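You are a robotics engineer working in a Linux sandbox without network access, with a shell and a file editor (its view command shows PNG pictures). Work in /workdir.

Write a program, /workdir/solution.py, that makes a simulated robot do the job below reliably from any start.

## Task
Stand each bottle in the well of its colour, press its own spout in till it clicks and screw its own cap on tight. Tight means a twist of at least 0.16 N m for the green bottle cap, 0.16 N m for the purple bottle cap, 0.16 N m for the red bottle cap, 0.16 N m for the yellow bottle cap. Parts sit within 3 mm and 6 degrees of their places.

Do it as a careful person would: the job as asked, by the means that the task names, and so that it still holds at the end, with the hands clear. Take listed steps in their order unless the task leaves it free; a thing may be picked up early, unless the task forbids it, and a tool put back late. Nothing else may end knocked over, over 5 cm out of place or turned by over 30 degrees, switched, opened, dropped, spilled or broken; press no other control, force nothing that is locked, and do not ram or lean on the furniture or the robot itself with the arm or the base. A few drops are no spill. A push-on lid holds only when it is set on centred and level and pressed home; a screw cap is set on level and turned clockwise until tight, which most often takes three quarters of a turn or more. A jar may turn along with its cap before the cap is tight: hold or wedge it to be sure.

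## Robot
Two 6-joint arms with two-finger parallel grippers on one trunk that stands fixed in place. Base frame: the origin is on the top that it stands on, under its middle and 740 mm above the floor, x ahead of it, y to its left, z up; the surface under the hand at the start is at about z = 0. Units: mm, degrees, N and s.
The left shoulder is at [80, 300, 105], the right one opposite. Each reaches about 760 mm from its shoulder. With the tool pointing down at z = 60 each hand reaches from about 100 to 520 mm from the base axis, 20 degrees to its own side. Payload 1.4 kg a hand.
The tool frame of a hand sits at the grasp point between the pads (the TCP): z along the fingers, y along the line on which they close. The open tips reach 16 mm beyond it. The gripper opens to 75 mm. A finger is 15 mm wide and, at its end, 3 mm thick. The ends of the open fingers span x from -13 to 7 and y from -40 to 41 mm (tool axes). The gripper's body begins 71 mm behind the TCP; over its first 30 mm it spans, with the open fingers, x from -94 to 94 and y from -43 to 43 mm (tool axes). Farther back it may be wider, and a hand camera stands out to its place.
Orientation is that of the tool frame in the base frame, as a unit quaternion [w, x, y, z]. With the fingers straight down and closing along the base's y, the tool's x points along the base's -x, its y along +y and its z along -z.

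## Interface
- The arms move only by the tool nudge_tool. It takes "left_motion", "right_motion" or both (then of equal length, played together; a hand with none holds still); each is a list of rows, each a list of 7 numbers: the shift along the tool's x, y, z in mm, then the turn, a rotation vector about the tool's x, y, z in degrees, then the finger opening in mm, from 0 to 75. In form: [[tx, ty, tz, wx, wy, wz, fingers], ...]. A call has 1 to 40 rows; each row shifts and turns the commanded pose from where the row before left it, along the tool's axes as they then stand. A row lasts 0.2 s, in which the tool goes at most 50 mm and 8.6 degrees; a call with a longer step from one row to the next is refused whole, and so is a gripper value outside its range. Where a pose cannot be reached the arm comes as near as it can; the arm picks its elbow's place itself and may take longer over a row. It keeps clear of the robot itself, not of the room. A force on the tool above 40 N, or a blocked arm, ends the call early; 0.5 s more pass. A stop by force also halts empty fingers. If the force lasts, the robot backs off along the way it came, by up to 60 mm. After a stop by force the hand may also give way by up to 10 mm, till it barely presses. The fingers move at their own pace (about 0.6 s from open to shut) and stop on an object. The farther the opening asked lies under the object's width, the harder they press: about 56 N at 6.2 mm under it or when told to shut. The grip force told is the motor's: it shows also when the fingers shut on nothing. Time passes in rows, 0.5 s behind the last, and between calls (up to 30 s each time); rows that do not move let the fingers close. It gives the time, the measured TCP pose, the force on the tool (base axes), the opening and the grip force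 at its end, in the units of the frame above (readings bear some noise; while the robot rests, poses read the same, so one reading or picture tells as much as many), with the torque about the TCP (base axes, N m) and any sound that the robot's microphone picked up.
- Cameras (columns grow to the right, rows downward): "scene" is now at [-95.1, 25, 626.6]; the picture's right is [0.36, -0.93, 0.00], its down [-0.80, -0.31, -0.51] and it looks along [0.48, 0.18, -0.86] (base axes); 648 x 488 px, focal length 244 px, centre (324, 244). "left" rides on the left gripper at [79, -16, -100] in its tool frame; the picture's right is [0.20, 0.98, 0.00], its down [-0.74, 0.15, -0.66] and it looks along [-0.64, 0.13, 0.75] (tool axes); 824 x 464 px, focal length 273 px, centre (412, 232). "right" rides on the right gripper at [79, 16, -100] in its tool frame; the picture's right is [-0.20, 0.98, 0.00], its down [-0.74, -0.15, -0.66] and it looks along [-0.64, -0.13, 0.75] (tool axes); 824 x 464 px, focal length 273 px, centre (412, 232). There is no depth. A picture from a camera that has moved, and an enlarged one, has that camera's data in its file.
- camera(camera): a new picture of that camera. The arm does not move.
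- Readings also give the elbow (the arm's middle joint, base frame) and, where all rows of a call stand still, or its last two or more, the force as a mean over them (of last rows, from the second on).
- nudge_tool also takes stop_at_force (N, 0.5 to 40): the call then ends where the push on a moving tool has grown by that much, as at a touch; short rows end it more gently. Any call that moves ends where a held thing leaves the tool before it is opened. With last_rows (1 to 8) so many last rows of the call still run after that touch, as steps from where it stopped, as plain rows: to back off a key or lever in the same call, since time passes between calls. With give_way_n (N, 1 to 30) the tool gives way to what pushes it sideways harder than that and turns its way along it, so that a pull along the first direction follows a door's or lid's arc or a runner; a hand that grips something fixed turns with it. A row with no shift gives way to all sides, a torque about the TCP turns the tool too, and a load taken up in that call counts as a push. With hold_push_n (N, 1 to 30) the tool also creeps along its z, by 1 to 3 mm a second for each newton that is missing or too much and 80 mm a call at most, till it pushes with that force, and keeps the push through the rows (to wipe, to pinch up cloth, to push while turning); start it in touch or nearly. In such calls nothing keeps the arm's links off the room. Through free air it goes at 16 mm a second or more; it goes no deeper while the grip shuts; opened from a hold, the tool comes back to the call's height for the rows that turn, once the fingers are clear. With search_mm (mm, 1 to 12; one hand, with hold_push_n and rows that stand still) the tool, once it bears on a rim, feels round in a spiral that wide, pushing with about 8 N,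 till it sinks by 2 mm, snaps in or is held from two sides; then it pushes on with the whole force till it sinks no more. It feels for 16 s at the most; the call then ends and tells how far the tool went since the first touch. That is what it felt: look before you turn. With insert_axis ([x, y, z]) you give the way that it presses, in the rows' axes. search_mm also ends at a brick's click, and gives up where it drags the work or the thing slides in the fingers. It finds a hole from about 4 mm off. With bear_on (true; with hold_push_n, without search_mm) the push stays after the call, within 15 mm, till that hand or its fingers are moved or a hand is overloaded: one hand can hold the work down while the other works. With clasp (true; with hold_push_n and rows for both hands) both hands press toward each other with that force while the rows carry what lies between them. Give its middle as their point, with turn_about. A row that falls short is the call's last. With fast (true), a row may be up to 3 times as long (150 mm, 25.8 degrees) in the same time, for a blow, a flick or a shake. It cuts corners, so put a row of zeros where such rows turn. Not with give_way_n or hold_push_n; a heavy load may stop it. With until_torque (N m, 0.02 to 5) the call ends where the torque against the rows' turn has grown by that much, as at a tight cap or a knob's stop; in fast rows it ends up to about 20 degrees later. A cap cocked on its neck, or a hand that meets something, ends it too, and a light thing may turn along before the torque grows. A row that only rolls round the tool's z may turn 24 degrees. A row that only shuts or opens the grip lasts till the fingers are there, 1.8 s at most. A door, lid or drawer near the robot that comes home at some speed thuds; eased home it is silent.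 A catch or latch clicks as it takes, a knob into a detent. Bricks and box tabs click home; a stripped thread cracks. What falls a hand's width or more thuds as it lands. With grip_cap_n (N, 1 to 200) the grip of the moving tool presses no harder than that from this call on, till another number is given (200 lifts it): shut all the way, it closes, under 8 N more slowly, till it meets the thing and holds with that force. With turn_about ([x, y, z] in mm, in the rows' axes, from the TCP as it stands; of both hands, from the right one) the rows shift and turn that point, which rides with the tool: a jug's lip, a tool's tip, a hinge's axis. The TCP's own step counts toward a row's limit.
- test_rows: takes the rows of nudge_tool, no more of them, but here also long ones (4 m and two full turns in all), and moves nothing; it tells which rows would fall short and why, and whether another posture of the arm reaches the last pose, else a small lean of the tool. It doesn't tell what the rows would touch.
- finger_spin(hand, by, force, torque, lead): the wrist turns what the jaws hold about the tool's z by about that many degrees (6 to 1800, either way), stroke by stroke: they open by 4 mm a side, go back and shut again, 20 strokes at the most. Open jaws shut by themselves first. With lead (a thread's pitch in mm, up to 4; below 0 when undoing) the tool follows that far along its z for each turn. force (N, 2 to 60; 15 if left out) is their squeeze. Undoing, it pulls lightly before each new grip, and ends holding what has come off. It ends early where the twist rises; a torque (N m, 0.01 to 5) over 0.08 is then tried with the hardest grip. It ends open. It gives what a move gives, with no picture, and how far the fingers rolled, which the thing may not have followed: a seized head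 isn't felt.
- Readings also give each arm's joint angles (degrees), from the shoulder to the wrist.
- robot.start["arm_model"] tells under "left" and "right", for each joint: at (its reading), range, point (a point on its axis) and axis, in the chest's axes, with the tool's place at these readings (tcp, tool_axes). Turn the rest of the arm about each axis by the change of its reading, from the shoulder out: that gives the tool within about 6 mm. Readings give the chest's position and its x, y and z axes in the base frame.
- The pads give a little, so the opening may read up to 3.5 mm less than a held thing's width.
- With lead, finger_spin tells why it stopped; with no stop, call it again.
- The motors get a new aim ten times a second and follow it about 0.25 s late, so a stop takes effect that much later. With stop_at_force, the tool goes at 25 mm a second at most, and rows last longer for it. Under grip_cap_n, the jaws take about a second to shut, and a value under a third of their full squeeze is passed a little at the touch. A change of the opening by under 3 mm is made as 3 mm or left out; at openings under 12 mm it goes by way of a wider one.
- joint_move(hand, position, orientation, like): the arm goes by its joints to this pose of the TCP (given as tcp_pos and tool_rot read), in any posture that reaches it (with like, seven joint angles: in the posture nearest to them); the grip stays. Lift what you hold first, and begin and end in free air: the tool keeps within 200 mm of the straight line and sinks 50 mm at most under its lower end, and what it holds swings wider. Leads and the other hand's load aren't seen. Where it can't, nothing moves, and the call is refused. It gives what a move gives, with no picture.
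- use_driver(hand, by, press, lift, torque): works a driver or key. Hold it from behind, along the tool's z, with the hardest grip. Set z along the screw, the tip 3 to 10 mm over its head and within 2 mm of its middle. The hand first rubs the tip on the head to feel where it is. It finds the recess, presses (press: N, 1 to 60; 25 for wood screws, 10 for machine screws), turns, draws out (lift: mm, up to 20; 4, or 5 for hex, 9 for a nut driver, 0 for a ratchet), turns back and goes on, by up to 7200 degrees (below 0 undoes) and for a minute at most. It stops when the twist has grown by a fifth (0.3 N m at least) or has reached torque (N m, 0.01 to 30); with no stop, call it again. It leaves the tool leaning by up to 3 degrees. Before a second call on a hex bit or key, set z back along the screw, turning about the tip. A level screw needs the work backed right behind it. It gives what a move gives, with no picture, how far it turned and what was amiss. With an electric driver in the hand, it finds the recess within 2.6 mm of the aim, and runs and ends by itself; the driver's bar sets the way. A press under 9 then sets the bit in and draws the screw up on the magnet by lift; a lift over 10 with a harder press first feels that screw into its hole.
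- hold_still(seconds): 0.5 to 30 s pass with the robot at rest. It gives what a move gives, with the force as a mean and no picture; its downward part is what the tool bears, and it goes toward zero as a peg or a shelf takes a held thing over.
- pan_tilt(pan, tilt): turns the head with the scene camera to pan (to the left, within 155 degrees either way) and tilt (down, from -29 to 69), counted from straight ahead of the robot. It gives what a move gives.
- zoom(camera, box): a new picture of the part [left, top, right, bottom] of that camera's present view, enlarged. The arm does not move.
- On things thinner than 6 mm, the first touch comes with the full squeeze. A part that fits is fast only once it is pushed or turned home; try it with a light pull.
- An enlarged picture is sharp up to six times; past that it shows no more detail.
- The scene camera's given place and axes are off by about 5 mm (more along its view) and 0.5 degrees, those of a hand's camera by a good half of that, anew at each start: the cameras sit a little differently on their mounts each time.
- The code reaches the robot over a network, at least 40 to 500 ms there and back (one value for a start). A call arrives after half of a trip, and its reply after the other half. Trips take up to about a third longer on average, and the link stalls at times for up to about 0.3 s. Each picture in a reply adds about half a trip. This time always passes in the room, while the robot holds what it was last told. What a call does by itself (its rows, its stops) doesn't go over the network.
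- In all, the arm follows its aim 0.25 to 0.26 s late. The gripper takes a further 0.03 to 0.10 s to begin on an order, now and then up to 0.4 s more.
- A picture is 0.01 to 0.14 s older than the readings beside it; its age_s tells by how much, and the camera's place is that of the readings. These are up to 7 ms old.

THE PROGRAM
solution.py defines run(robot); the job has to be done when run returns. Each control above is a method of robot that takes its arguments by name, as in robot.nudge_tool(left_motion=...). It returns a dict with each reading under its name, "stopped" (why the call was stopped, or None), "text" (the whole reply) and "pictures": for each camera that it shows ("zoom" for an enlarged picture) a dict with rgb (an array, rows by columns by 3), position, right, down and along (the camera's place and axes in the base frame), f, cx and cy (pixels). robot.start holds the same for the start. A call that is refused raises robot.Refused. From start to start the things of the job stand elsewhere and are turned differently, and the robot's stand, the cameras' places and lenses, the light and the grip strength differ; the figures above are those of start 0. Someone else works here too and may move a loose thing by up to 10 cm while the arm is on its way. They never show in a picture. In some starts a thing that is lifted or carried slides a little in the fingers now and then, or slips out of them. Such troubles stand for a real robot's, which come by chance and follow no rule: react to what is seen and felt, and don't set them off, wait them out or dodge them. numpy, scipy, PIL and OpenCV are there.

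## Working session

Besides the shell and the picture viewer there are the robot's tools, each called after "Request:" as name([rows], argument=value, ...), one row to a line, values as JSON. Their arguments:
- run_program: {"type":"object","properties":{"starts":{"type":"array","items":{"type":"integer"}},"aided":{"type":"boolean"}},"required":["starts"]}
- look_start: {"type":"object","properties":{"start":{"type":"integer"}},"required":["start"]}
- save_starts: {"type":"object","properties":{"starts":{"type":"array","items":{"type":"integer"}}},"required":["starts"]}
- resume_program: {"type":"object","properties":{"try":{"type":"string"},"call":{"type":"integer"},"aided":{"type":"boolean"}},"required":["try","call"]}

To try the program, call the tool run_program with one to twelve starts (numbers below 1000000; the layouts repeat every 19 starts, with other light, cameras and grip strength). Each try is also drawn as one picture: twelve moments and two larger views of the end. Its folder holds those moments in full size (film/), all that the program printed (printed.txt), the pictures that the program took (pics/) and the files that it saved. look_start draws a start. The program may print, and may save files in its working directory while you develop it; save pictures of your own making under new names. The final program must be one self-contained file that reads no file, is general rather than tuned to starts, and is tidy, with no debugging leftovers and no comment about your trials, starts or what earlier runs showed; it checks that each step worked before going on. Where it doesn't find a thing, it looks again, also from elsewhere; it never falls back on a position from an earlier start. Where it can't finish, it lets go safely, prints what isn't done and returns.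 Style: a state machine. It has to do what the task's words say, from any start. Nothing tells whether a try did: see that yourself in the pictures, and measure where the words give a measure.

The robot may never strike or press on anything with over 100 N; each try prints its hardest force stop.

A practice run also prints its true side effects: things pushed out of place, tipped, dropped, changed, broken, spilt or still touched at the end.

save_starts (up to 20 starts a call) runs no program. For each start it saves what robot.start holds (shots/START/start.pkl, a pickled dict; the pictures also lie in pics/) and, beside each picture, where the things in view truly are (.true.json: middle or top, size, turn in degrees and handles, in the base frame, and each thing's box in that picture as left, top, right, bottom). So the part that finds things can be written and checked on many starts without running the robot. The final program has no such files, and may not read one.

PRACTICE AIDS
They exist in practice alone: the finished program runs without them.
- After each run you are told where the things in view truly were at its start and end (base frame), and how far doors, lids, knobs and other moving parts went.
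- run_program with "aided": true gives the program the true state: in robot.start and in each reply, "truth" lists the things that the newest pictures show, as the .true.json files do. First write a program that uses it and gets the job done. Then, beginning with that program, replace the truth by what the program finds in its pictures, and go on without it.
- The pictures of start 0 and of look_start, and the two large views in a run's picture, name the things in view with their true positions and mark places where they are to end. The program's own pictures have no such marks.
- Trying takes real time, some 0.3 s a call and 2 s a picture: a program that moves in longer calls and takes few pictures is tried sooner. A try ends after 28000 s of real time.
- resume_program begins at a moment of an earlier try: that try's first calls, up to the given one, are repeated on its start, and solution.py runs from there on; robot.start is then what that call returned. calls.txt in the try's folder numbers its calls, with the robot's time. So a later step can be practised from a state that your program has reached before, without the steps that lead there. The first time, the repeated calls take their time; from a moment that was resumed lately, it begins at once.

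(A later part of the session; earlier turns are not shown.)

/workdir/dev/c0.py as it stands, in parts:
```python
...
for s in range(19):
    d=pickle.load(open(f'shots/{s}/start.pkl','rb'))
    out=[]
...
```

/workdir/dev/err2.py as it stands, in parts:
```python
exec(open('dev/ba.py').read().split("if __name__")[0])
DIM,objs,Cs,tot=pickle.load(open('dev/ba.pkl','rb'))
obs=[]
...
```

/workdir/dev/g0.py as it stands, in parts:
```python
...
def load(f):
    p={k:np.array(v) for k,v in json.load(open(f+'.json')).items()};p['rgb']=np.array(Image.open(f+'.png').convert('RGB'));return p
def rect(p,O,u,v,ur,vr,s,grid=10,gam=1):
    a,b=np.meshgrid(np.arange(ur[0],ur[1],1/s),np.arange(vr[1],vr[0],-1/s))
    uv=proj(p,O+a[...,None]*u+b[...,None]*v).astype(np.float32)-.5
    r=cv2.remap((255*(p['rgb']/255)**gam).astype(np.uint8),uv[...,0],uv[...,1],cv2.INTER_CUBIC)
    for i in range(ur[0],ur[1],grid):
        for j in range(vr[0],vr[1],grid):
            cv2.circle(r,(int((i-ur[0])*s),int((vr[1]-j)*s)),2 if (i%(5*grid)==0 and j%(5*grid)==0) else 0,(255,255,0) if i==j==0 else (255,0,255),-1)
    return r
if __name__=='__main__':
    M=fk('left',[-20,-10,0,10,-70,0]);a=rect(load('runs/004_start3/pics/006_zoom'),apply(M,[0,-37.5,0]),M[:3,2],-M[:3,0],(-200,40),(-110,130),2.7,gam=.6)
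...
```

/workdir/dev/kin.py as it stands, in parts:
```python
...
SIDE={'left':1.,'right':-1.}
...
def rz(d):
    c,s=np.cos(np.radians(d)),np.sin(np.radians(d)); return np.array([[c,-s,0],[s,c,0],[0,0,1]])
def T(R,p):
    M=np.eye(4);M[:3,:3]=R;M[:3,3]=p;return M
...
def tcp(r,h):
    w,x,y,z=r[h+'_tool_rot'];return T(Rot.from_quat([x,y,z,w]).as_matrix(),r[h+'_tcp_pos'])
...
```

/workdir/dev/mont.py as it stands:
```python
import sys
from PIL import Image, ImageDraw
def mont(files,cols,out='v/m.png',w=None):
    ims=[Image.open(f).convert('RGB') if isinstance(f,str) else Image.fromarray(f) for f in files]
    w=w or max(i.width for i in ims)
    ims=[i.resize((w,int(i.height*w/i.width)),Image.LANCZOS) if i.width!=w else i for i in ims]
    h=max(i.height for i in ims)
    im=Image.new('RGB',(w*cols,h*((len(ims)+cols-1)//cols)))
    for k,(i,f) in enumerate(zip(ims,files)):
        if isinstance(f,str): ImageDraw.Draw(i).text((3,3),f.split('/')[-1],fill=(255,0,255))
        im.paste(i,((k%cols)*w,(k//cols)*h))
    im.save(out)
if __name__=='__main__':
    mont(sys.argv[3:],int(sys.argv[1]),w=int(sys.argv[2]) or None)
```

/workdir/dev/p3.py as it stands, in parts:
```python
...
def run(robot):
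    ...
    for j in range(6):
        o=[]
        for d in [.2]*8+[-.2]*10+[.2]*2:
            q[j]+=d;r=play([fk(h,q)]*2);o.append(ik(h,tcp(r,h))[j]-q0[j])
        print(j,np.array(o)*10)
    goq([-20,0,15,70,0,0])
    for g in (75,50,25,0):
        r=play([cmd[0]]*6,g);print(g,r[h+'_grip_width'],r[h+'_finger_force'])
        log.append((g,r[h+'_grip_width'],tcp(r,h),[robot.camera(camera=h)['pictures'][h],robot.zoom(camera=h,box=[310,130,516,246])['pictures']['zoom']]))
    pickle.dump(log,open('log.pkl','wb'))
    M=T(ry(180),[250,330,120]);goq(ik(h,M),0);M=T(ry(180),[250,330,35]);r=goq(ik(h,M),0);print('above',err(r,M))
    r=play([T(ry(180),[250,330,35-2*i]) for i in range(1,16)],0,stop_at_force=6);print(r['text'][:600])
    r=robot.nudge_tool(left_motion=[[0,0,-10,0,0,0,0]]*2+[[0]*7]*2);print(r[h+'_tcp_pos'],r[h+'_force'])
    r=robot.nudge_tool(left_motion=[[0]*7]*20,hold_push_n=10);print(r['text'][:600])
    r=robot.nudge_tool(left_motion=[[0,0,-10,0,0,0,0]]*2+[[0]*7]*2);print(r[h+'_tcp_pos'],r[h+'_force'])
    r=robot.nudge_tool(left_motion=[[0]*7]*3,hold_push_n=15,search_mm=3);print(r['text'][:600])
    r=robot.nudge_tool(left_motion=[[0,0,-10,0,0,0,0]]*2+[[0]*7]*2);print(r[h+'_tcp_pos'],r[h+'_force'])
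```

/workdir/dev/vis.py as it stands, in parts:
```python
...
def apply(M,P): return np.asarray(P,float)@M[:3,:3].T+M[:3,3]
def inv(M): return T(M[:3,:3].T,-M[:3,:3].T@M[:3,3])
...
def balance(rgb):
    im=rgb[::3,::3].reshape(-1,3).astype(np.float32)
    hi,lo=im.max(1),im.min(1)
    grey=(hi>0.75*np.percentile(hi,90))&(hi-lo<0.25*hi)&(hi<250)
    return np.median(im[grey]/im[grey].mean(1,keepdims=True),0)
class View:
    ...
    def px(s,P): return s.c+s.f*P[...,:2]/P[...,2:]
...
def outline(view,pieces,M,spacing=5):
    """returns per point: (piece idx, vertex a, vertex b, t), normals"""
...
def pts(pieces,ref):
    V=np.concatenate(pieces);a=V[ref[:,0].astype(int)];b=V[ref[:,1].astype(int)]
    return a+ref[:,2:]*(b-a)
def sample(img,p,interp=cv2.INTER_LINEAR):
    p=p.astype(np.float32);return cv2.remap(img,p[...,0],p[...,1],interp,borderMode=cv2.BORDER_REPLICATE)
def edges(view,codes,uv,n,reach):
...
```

Request:
run_program(starts=[12])

```text
start 12: the program ran to its end; ended at 478 s after 268 calls; force stops 0; side effects: none; picture: runs/006_start12/film.png
truly, at the start (base frame, mm): green bottle middle [615.0, 175.0, 44.0], turned 4.0 degrees; purple bottle middle [641.0, 244.0, 44.0], turned 10.0 degrees; red bottle middle [310.0, 143.0, 44.0], turned -157.0 degrees; yellow bottle middle [529.0, 427.0, 44.0], turned 108.0 degrees; green spout middle [225.0, -144.0, 11.0], turned -55.0 degrees; green bottle cap middle [446.0, -21.0, 16.0], turned -145.0 degrees; purple spout middle [253.0, -225.0, 11.0], turned -128.0 degrees; purple bottle cap middle [93.0, 133.0, 16.0], turned -135.0 degrees; red spout middle [230.0, -46.0, 11.0], turned -176.0 degrees; red bottle cap middle [315.0, -66.0, 16.0], turned 76.0 degrees; yellow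 spout middle [178.0, 110.0, 11.0], turned 95.0 degrees; yellow bottle cap middle [408.0, -80.0, 16.0], turned 128.0 degrees; spout board middle [105.0, -48.0, 8.0], turned -135.0 degrees; bottle leaflet middle [601.0, -123.0, 133.0], turned -129.0 degrees
truly, at the end (base frame, mm): green bottle middle [615.0, 175.0, 44.0], turned 4.0 degrees; purple bottle middle [641.0, 244.0, 44.0], turned 10.0 degrees; red bottle middle [310.0, 143.0, 44.0], turned -157.0 degrees; yellow bottle middle [529.0, 427.0, 44.0], turned 108.0 degrees; green spout middle [225.0, -144.0, 11.0], turned -55.0 degrees; green bottle cap middle [446.0, -21.0, 16.0], turned -145.0 degrees; purple spout middle [253.0, -225.0, 11.0], turned -128.0 degrees; purple bottle cap middle [93.0, 133.0, 16.0], turned -135.0 degrees; red spout middle [230.0, -46.0, 11.0], turned -176.0 degrees; red bottle cap middle [315.0, -66.0, 16.0], turned 76.0 degrees; yellow spout middle [178.0, 110.0, 11.0], turned 95.0 degrees; yellow bottle cap middle [408.0, -80.0, 16.0], turned 128.0 degrees; spout board middle [105.0, -48.0, 8.0], turned -135.0 degrees; bottle leaflet middle [601.0, -123.0, 133.0], turned -129.0 degrees
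.5  8.5 13.3 13.7 13.9 14.5 14.5  9.5  9.8  8.9  3.8  3.5  1.8  2.1  1.6  2. ]
2 [ 1.5  6.9  7.   6.9  6.8  8.4 10.4 13.4 13.4  9.1  9.8  8.7  6.1  5.  -0.7  0.1 -0.8 -5.2 -3.8  0.2]
3 [ 3.   3.2  3.2 10.7 10.9 10.8 16.2 16.6 16.6 14.2 14.1 10.7 10.4  5.8  6.   2.5  3.1 -3.  -3.2  2.8]
4 [-3.1  2.9  2.7 11.8 11.4 10.8 10.8 15.4 15.4 11.8 12.6 12.5  5.6  5.9 -0.1  0.8  1.4 -4.4 -4.8  3.9]
5 [ 1.2  1.2  0.5  4.4  4.4  8.8  9.6 13.3 14.2 14.3  8.9  9.3  7.1  7.1  4.6 -0.3 -0.3 -1.4 -1.2 -1.2]
75 74.9 0.2
50 49.9 0.1
25 25.0 0.1
0 0.0 38.8
above [ 0.3 -0.7  1.7  0.  -0.1 -0.2]
time: 451.3
left_tcp_pos: [249.5, 329.4, 16.1]
left_tool_rot: [-0.001, 0.001, 1.0, 0.0]
left_force: [0.6, -0.2, 0.5]
left_moment: [0.02, 0.06, 0.0]
left_grip_width: 0.0
left_finger_force: 39.5
left_joint angles: [-7.1, -2.2, 0.0, 132.4, 49.9, 90.1, -7.2]
left_elbow: [70.1, 300.9, 369.0]
right_tcp_pos: [306.0, -297.9, 125.8]
right_tool_rot: [-0.011, -0.001, 1.0, 0.001]
right_force: [0.3, 0.1, -0.4]
right_moment: [-0.01, -0.01, 0.03]
right_grip_width: 74.9
right_finger_force: 0.0
right_joint angles: [0.4, 5.1, 0.0, 99.3, 76.9, 89.9, 0.3]
right_elbow: [103.0, -300.0, 368.0]
left joints allow a tu
[249.2, 329.1, 34.6] [0.2, 0.0, -0.3]
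time: 457.2
left_tcp_pos: [249.8, 329.3, 15.7]
left_tool_rot: [0.003, 0.0, 1.0, 0.001]
left_force: [0.8, 0.3, 12.0]
left_mean force: [0.84, 0.08, 8.45]
left_moment: [-0.05, 0.11, -0.02]
left_grip_width: 0.0
left_finger_force: 38.9
left_joint angles: [-7.1, -2.5, 0.0, 132.8, 49.3, 90.1, -7.1]
left_elbow: [69.1, 300.8, 369.0]
right_tcp_pos: [306.0, -297.9, 125.8]
right_tool_rot: [-0.011, -0.001, 1.0, 0.001]
right_force: [-0.6, 0.9, -0.1]
right_mean force: [-0.03, -0.15, -0.01]
right_moment: [0.02, -0.03, -0.01]
right_grip_width: 74.9
right_finger_force: 0.1
right_joint angles: [0.4, 5.1, 0.0, 99
[248.1, 328.8, 22.7] [-0.5, 0.2, -1.0]
time: 476.3
left_tcp_pos: [250.7, 329.0, 15.6]
left_tool_rot: [-0.002, 0.005, 1.0, 0.001]
left_force: [0.2, 1.2, 9.4]
left_mean force: [0.23, 0.12, 9.4]
left_moment: [-0.06, -0.01, 0.04]
left_grip_width: 0.0
left_finger_force: 39.3
left_joint angles: [-6.8, -1.8, 0.0, 132.2, 49.8, 90.2, -7.4]
left_elbow: [71.9, 301.2, 368.8]
right_tcp_pos: [306.0, -297.9, 125.8]
right_tool_rot: [-0.011, -0.001, 1.0, 0.001]
right_force: [-0.9, -0.6, -0.3]
right_mean force: [-0.01, 0.01, -0.08]
right_moment: [-0.01, -0.01, 0.0]
right_grip_width: 74.9
right_finger_force: 0.1
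right_joint angles: [0.4, 5.1, 0.0, 99
[252.0, 329.5, 23.4] [-0.2, -0.5, -0.1]
```

```bash
cd /workdir; d=$(ls -d runs/*_start12 | tail -1); grep -v -E '^(right_|chest|head|left_(elbow|joint|tool|grip|finger))' $d/printed.txt | cut -c1-260; python3 -c "
import pickle,sys;sys.path.insert(0,'dev')
from mont import mont
L=pickle.load(open('$d/log.pkl','rb'))
mont([l[3][1]['rgb'] for l in L],2,w=700)"
```

```text
still ['3.5/0.59', '2.7/0.51', '2.6/0.45', '2.6/0.45', '2.5/0.45'] [-0.8  2.5  0.4  0.4 -2.4 -0. ]
still ['0.7/0.22', '0.7/0.22', '0.7/0.22', '0.7/0.22', '0.7/0.22'] [-1.1  1.5 -2.5  1.6  2.6 -1.2]
still ['2.5/0.79', '2.5/0.79', '2.5/0.79', '2.4/0.81', '2.4/0.81'] [-1.3  4.8 -4.   7.5 -0.4 -4.8]
still ['1.6/0.32', '1.6/0.32', '1.7/0.32', '1.7/0.32', '1.7/0.32'] [ 1.6  0.5 -2.1  2.9  1.6  0.1]
still ['1.0/0.08', '1.1/0.17', '1.1/0.17', '1.2/0.17', '1.2/0.17'] [-1.7  1.1 -1.7  0.   0.4  0. ]
int ['1.9/0.64', '0.8/0.22', '1.4/0.30', '0.3/0.31', '0.7/0.16'] [ 0.9 -2.2  3.4 -2.3 -1.2 -0.3]
int ['2.2/0.31', '1.2/0.30', '1.4/0.29', '1.5/0.29', '0.8/0.31'] [ 1.7 -1.2  1.6 -0.1 -3.7  0.5]
int ['2.0/0.36', '1.0/0.24', '0.5/0.24', '0.7/0.24', '1.8/0.39'] [ 0.2 -2.7 -0.9  1.2 -0.4  2.8]
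int ['2.8/0.43', '1.1/0.28', '1.5/0.28', '1.2/0.22', '1.3/0.12'] [-0.3  2.2 -0.3 -1.1 -0.7 -0.8]
int ['2.2/0.35', '1.2/0.21', '0.7/0.14', '0.8/0.27', '1.0/0.28'] [-0.6 -1.1  2.4 -0.7  1.  -3. ]
qdither ['1.3/0.37', '1.6/0.15', '2.0/0.30', '1.4/0.13', '1.4/0.19'] [ 0.4  1.6 -1.5 -1.6  0.7 -0.5]
qdither ['2.0/0.42', '1.3/0.16', '0.4/0.17', '1.0/0.11', '0.9/0.27'] [ 1.6  1.7 -1.   0.2 -1.2 -1.3]
qdither ['2.3/0.21', '0.3/0.26', '0.4/0.13', '0.3/0.08', '0.6/0.30'] [ 0.7  0.  -0.1  1.2 -2.1 -1.6]
qdither ['1.5/0.18', '1.2/0.23', '0.4/0.18', '1.0/0.19', '1.1/0.23'] [-1.  -1.2  1.7 -1.4 -0.8 -2.5]
qdither ['1.0/0.22', '0.6/0.22', '1.2/0.18', '1.3/0.17', '1.0/0.21'] [ 0.3  0.9  1.  -2.4  0.7 -1.7]
qdither2 ['1.4/0.49', '0.8/0.33', '1.3/0.33', '1.4/0.31', '1.1/0.16'] [ 0.8  2.5 -3.5  1.  -0.6 -1. ]
qdither2 ['2.4/0.36', '1.8/0.30', '1.1/0.20', '1.2/0.38', '1.3/0.35'] [ 1.   2.1 -2.8  0.4 -2.4 -1.9]
qdither2 ['2.7/0.56', '1.7/0.37', '0.8/0.18', '1.7/0.30', '1.5/0.16'] [ 0.2  2.3 -2.9 -0.2 -1.  -0.8]
qdither2 ['1.3/0.25', '1.3/0.31', '1.6/0.32', '1.6/0.31', '1.1/0.39'] [ 0.7  2.1 -2.2  0.1 -1.8 -3.1]
qdither2 ['2.7/0.17', '0.7/0.23', '1.2/0.38', '0.6/0.47', '0.5/0.26'] [ 0.9 -1.4  2.2 -1.7 -0.7 -1.6]
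qdither+int ['2.2/0.73', '0.7/0.22', '0.6/0.30', '0.4/0.23', '0.3/0.08'] [-0.4 -0.5  0.1 -0.  -0.1  0.3]
qdither+int ['3.5/0.86', '0.2/0.35', '0.8/0.29', '0.8/0.27', '0.5/0.08'] [ 0.   1.3 -1.6  0.7  0.6 -0.3]
qdither+int ['3.1/0.48', '0.8/0.29', '0.6/0.28', '0.3/0.39', '1.0/0.23'] [ 1.9  1.3 -2.7  1.1 -2.5 -0.3]
qdither+int ['2.4/0.28', '1.3/0.21', '1.0/0.33', '0.8/0.24', '0.5/0.26'] [-0.9  0.2 -0.1  1.2  1.6 -3.1]
qdither+int ['1.3/0.61', '0.8/0.47', '0.8/0.25', '1.1/0.16', '0.4/0.29'] [-0.5  1.9 -1.9  2.2  0.2  1.5]
0 [ 1.6  4.2  5.3  7.8 10.  11.6 13.5 15.3 14.7 13.6 11.6 10.4  8.3  6.8  5.4  1.9  0.3 -2.3 -1.7  0.2]
1 [-0.3  4.5  5.1  5.6  7.5  8.5 13.3 13.7 13.9 14.5 14.5  9.5  9.8  8.9  3.8  3.5  1.8  2.1  1.6  2. ]
2 [ 1.5  6.9  7.   6.9  6.8  8.4 10.4 13.4 13.4  9.1  9.8  8.7  6.1  5.  -0.7  0.1 -0.8 -5.2 -3.8  0.2]
3 [ 3.   3.2  3.2 10.7 10.9 10.8 16.2 16.6 16.6 14.2 14.1 10.7 10.4  5.8  6.   2.5  3.1 -3.  -3.2  2.8]
4 [-3.1  2.9  2.7 11.8 11.4 10.8 10.8 15.4 15.4 11.8 12.6 12.5  5.6  5.9 -0.1  0.8  1.4 -4.4 -4.8  3.9]
5 [ 1.2  1.2  0.5  4.4  4.4  8.8  9.6 13.3 14.2 14.3  8.9  9.3  7.1  7.1  4.6 -0.3 -0.3 -1.4 -1.2 -1.2]
75 74.9 0.2
50 49.9 0.1
25 25.0 0.1
0 0.0 38.8
above [ 0.3 -0.7  1.7  0.  -0.1 -0.2]
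time: 451.3
left_tcp_pos: [249.5, 329.4, 16.1]
left_force: [0.6, -0.2, 0.5]
left_moment: [0.02, 0.06, 0.0]
left joints allow a tu
[249.2, 329.1, 34.6] [0.2, 0.0, -0.3]
time: 457.2
left_tcp_pos: [249.8, 329.3, 15.7]
left_force: [0.8, 0.3, 12.0]
left_mean force: [0.84, 0.08, 8.45]
left_moment: [-0.05, 0.11, -0.02]
[248.1, 328.8, 22.7] [-0.5, 0.2, -1.0]
time: 476.3
left_tcp_pos: [250.7, 329.0, 15.6]
left_force: [0.2, 1.2, 9.4]
left_mean force: [0.23, 0.12, 9.4]
left_moment: [-0.06, -0.01, 0.04]
[252.0, 329.5, 23.4] [-0.2, -0.5, -0.1]
```

View /workdir/v/m.png

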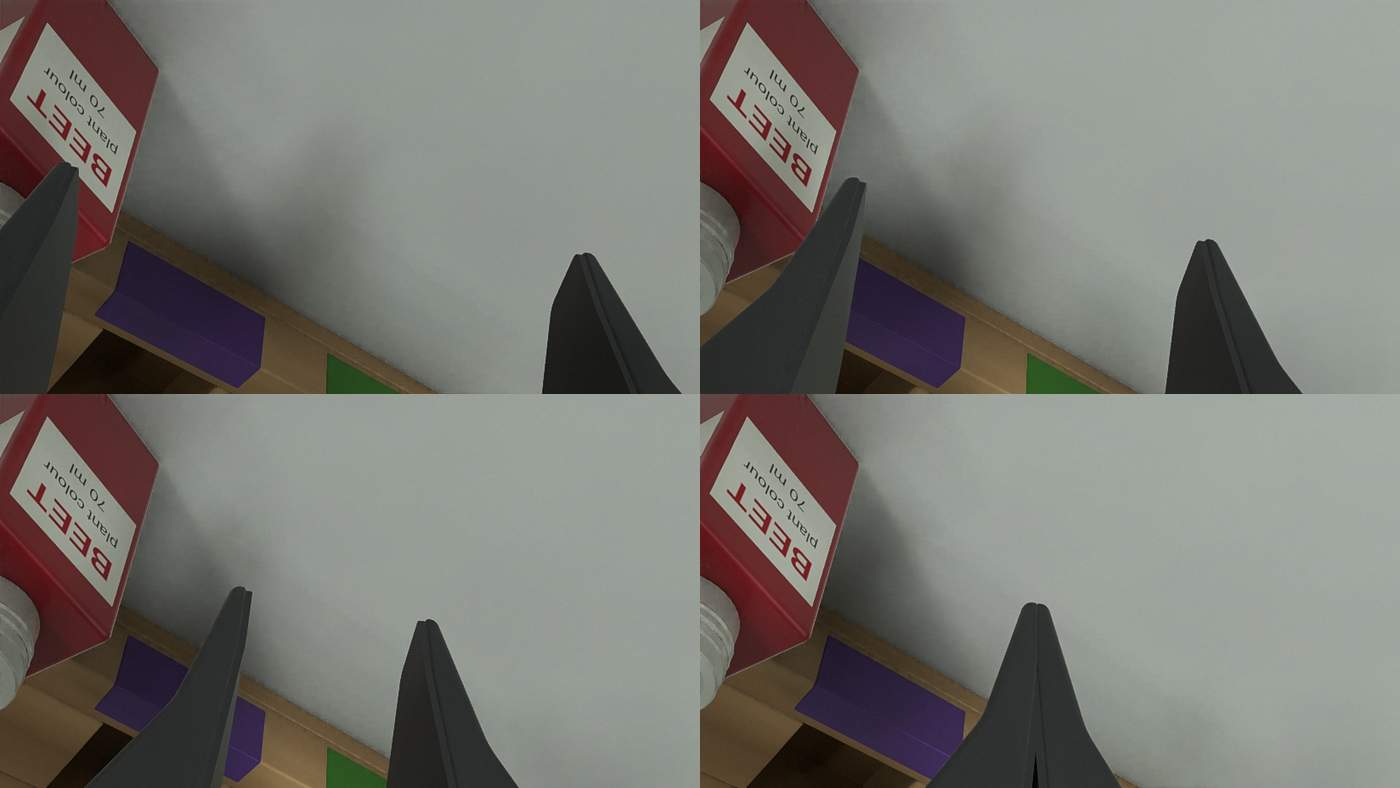

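```bash
cd /workdir
cat > dev/g1.py <<'EOF'
exec(open('dev/g0.py').read().split("if __name__")[0])
from scipy.optimize import least_squares
np.set_printoptions(precision=2,suppress=True,linewidth=170)
DIM,objs,Cs,tot=pickle.load(open('dev/ba.pkl','rb'))
p=load('runs/003_start0/pics/001_zoom');C=Cs[0]
p.update(position=C[:3,3],right=C[:3,0],down=C[:3,1],along=C[:3,2])
Lf=T(rz(-129),[557,-139,0]);ph=np.radians(62)
a=rect(p,apply(Lf,[0,-96.5,0]),Lf[:3,0],Lf[:3,:3]@[0,np.cos(ph),np.sin(ph)],(-250,250),(-50,350),1.6,10)
p=pickle.load(open('shots/8/start.pkl','rb'))['pictures']['scene'];Lf=T(rz(-45),[617,132,0])
b=rect(p,apply(Lf,[0,-96.5,0]),Lf[:3,0],Lf[:3,:3]@[0,np.cos(ph),np.sin(ph)],(-250,250),(-50,350),1.6,10)
mont([a,b],2)
# fingertips
import glob
Z=pickle.load(open(glob.glob('runs/*_start12/log.pkl')[0],'rb'))
def dark(v):
    hi=v.rgb.max(2);lo=v.rgb.min(2);v.label=((hi<0.55*np.percentile(hi,70))&(hi-lo<18)).astype(np.uint8);return v
def tips(d,w):
    t0,t1,xb,xs,ch,t2=d
    V=np.array([[7,0,16-ch],[7-ch,0,16],[7-ch,t0,16],[7,t0,16-ch],[xb,0,16],[xb,t0,16],[7,0,-4],[7,t1,-4],[xs,0,-4],[xs,t2,-4]])
    return [(V+[0,w/2,0])*[1,s,1] for s in(1,-1)]
groups=[]
w0=balance(Z[0][3][0]['rgb']);groups.append([(dark(View(z[3][1],w0)),z[1],inv(z[2])@View(z[3][1],w0).pose) for z in Z[:3]])
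for s in range(19):
    d=pickle.load(open(f'shots/{s}/start.pkl','rb'))
    for h in SIDE:
        v=dark(View(d['pictures'][h],balance(d['pictures'][h]['rgb'])));groups.append([(v,d[h+'_grip_width'],inv(tcp(d,h))@v.pose)])
print(np.array([g[0][2][:3,3] for g in groups[1::2]]).std(0),np.mean([g[0][2] for g in groups[1::2]],0).round(4))
d=np.array([2.6,7,-5,-22,.5,5.]);offs=[]
def fit(g,d,x,free):
    if not x.any():
        best=None
        for k in range(1500):
            y=np.random.normal(size=3)*3.5;sc=0
            for v,w,X in g:
                for s in(1,-1):
                    P=np.array([[5,1.3,14.5],[5,2,8],[0,1.3,12],[9,1.3,18],[7,5.5,13],[0,-2.5,14],[7,7,4]]);P=(P+[0,w/2,0])*[1,s,1]
                    sc+=sample(v.label,v.px(apply(inv(X),P-y))[None],cv2.INTER_NEAREST)[0]@[1,1,1,-1,-1,-1,-1]
            sc-=.002*y@y
            if best is None or sc>best[0]: best=(sc,y)
        x=best[1]
    for reach in (6,4,3,3):
        ms=[]
        for v,w,X in g:
            S=tips(d,w);M=inv(T(np.eye(3),x)@X);ref,n=outline(v,S,M,2);P=pts(S,ref);k=P[:,2]>-1;ref,n,P=ref[k],n[k],P[k]
            at,ok,lum=edges(v,[1],v.px(apply(M,P)),n,reach*(3 if v.f>500 and reach>3 else 1));ms.append((ref[ok],n[ok],at[ok]))
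        f=lambda y:np.concatenate([((v.px(apply(inv(T(np.eye(3),y[:3])@X),pts(tips(y[3:] if free else d,w),ref)))-at)*n).sum(1) for (v,w,X),(ref,n,at) in zip(g,ms)]+[(y-y0)*.05])
        y0=np.r_[x,d] if free else x;r=least_squares(f,y0,loss='cauchy',f_scale=.7);x=r.x[:3]
        if free: d=r.x[3:]
    return x,d,np.median(np.abs(r.fun))
x,d,e=fit(groups[0],d,np.zeros(3),True);x,d,e=fit(groups[0],d,x,True);print(x,d,e)
o=np.array([np.r_[r[0],r[2]] for r in [fit(g,d,np.zeros(3),False) for g in groups[1:]]]);print(o[::2].T,o[1::2].T,np.median(o,0),o.std(0),sep='\n')
EOF
python3 dev/g1.py
```

```text
[0.29 0.31 0.2 ] [[  0.2   -0.74  -0.64  78.71]
 [  0.98   0.15   0.13 -16.35]
 [ -0.    -0.66   0.75 -99.62]
 [  0.     0.     0.     1.  ]]
[ 1.27  2.1  -1.25] [  2.71   6.07  -4.26 -22.4    0.87   5.  ] 0.1753490593232634
[[-4.91 -4.13  4.6   2.42  0.59  2.29 -1.94  1.97  1.8   2.06 -5.17 -2.35  1.55  0.15  1.63  1.68 -4.36  0.45 -2.88]
 [-0.23  0.65  1.96  0.72 -0.8  -0.14 -0.23  1.32  0.22  1.92  0.62  2.36  2.11  2.19 -0.13 -1.99  2.77 -1.01  1.27]
 [ 1.78  5.88  1.6  -0.74 -0.22 -3.13 -0.05 -1.66  4.77 -3.54  6.88  4.71 -0.88 -0.87  3.63  5.71  3.06  1.12  0.94]
 [ 0.15  0.11  0.09  0.1   0.13  0.08  0.13  0.12  0.09  0.12  0.25  0.11  0.07  0.1   0.1   0.1   0.13  0.14  0.16]]
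[[-3.48  0.9  -0.78  2.35  3.23  2.33 -0.79  3.16  2.24  0.98 -3.39  1.12  1.3   4.41 -4.16  1.98 -1.18  0.11  4.05]
 [ 0.79 -1.35 -1.92 -1.87 -2.36  1.31 -0.72  3.07 -0.96  2.32 -2.07  1.71 -0.42 -0.89 -0.99  1.03 -3.89 -0.81  2.19]
 [ 5.38 -1.82 -0.74 -2.87  1.04  0.43  5.14 -2.12  2.24  3.74  5.12  4.68  1.39  1.92  7.64  0.38 -1.11 -2.75  0.99]
 [ 0.17  0.11  0.15  0.11  0.08  0.07  0.11  0.09  0.09  0.07  0.1   0.08  0.25  0.09  0.12  0.1   0.08  0.13  0.06]]
[1.05 0.04 1.08 0.1 ]
[2.71 1.65 3.01 0.04]
```

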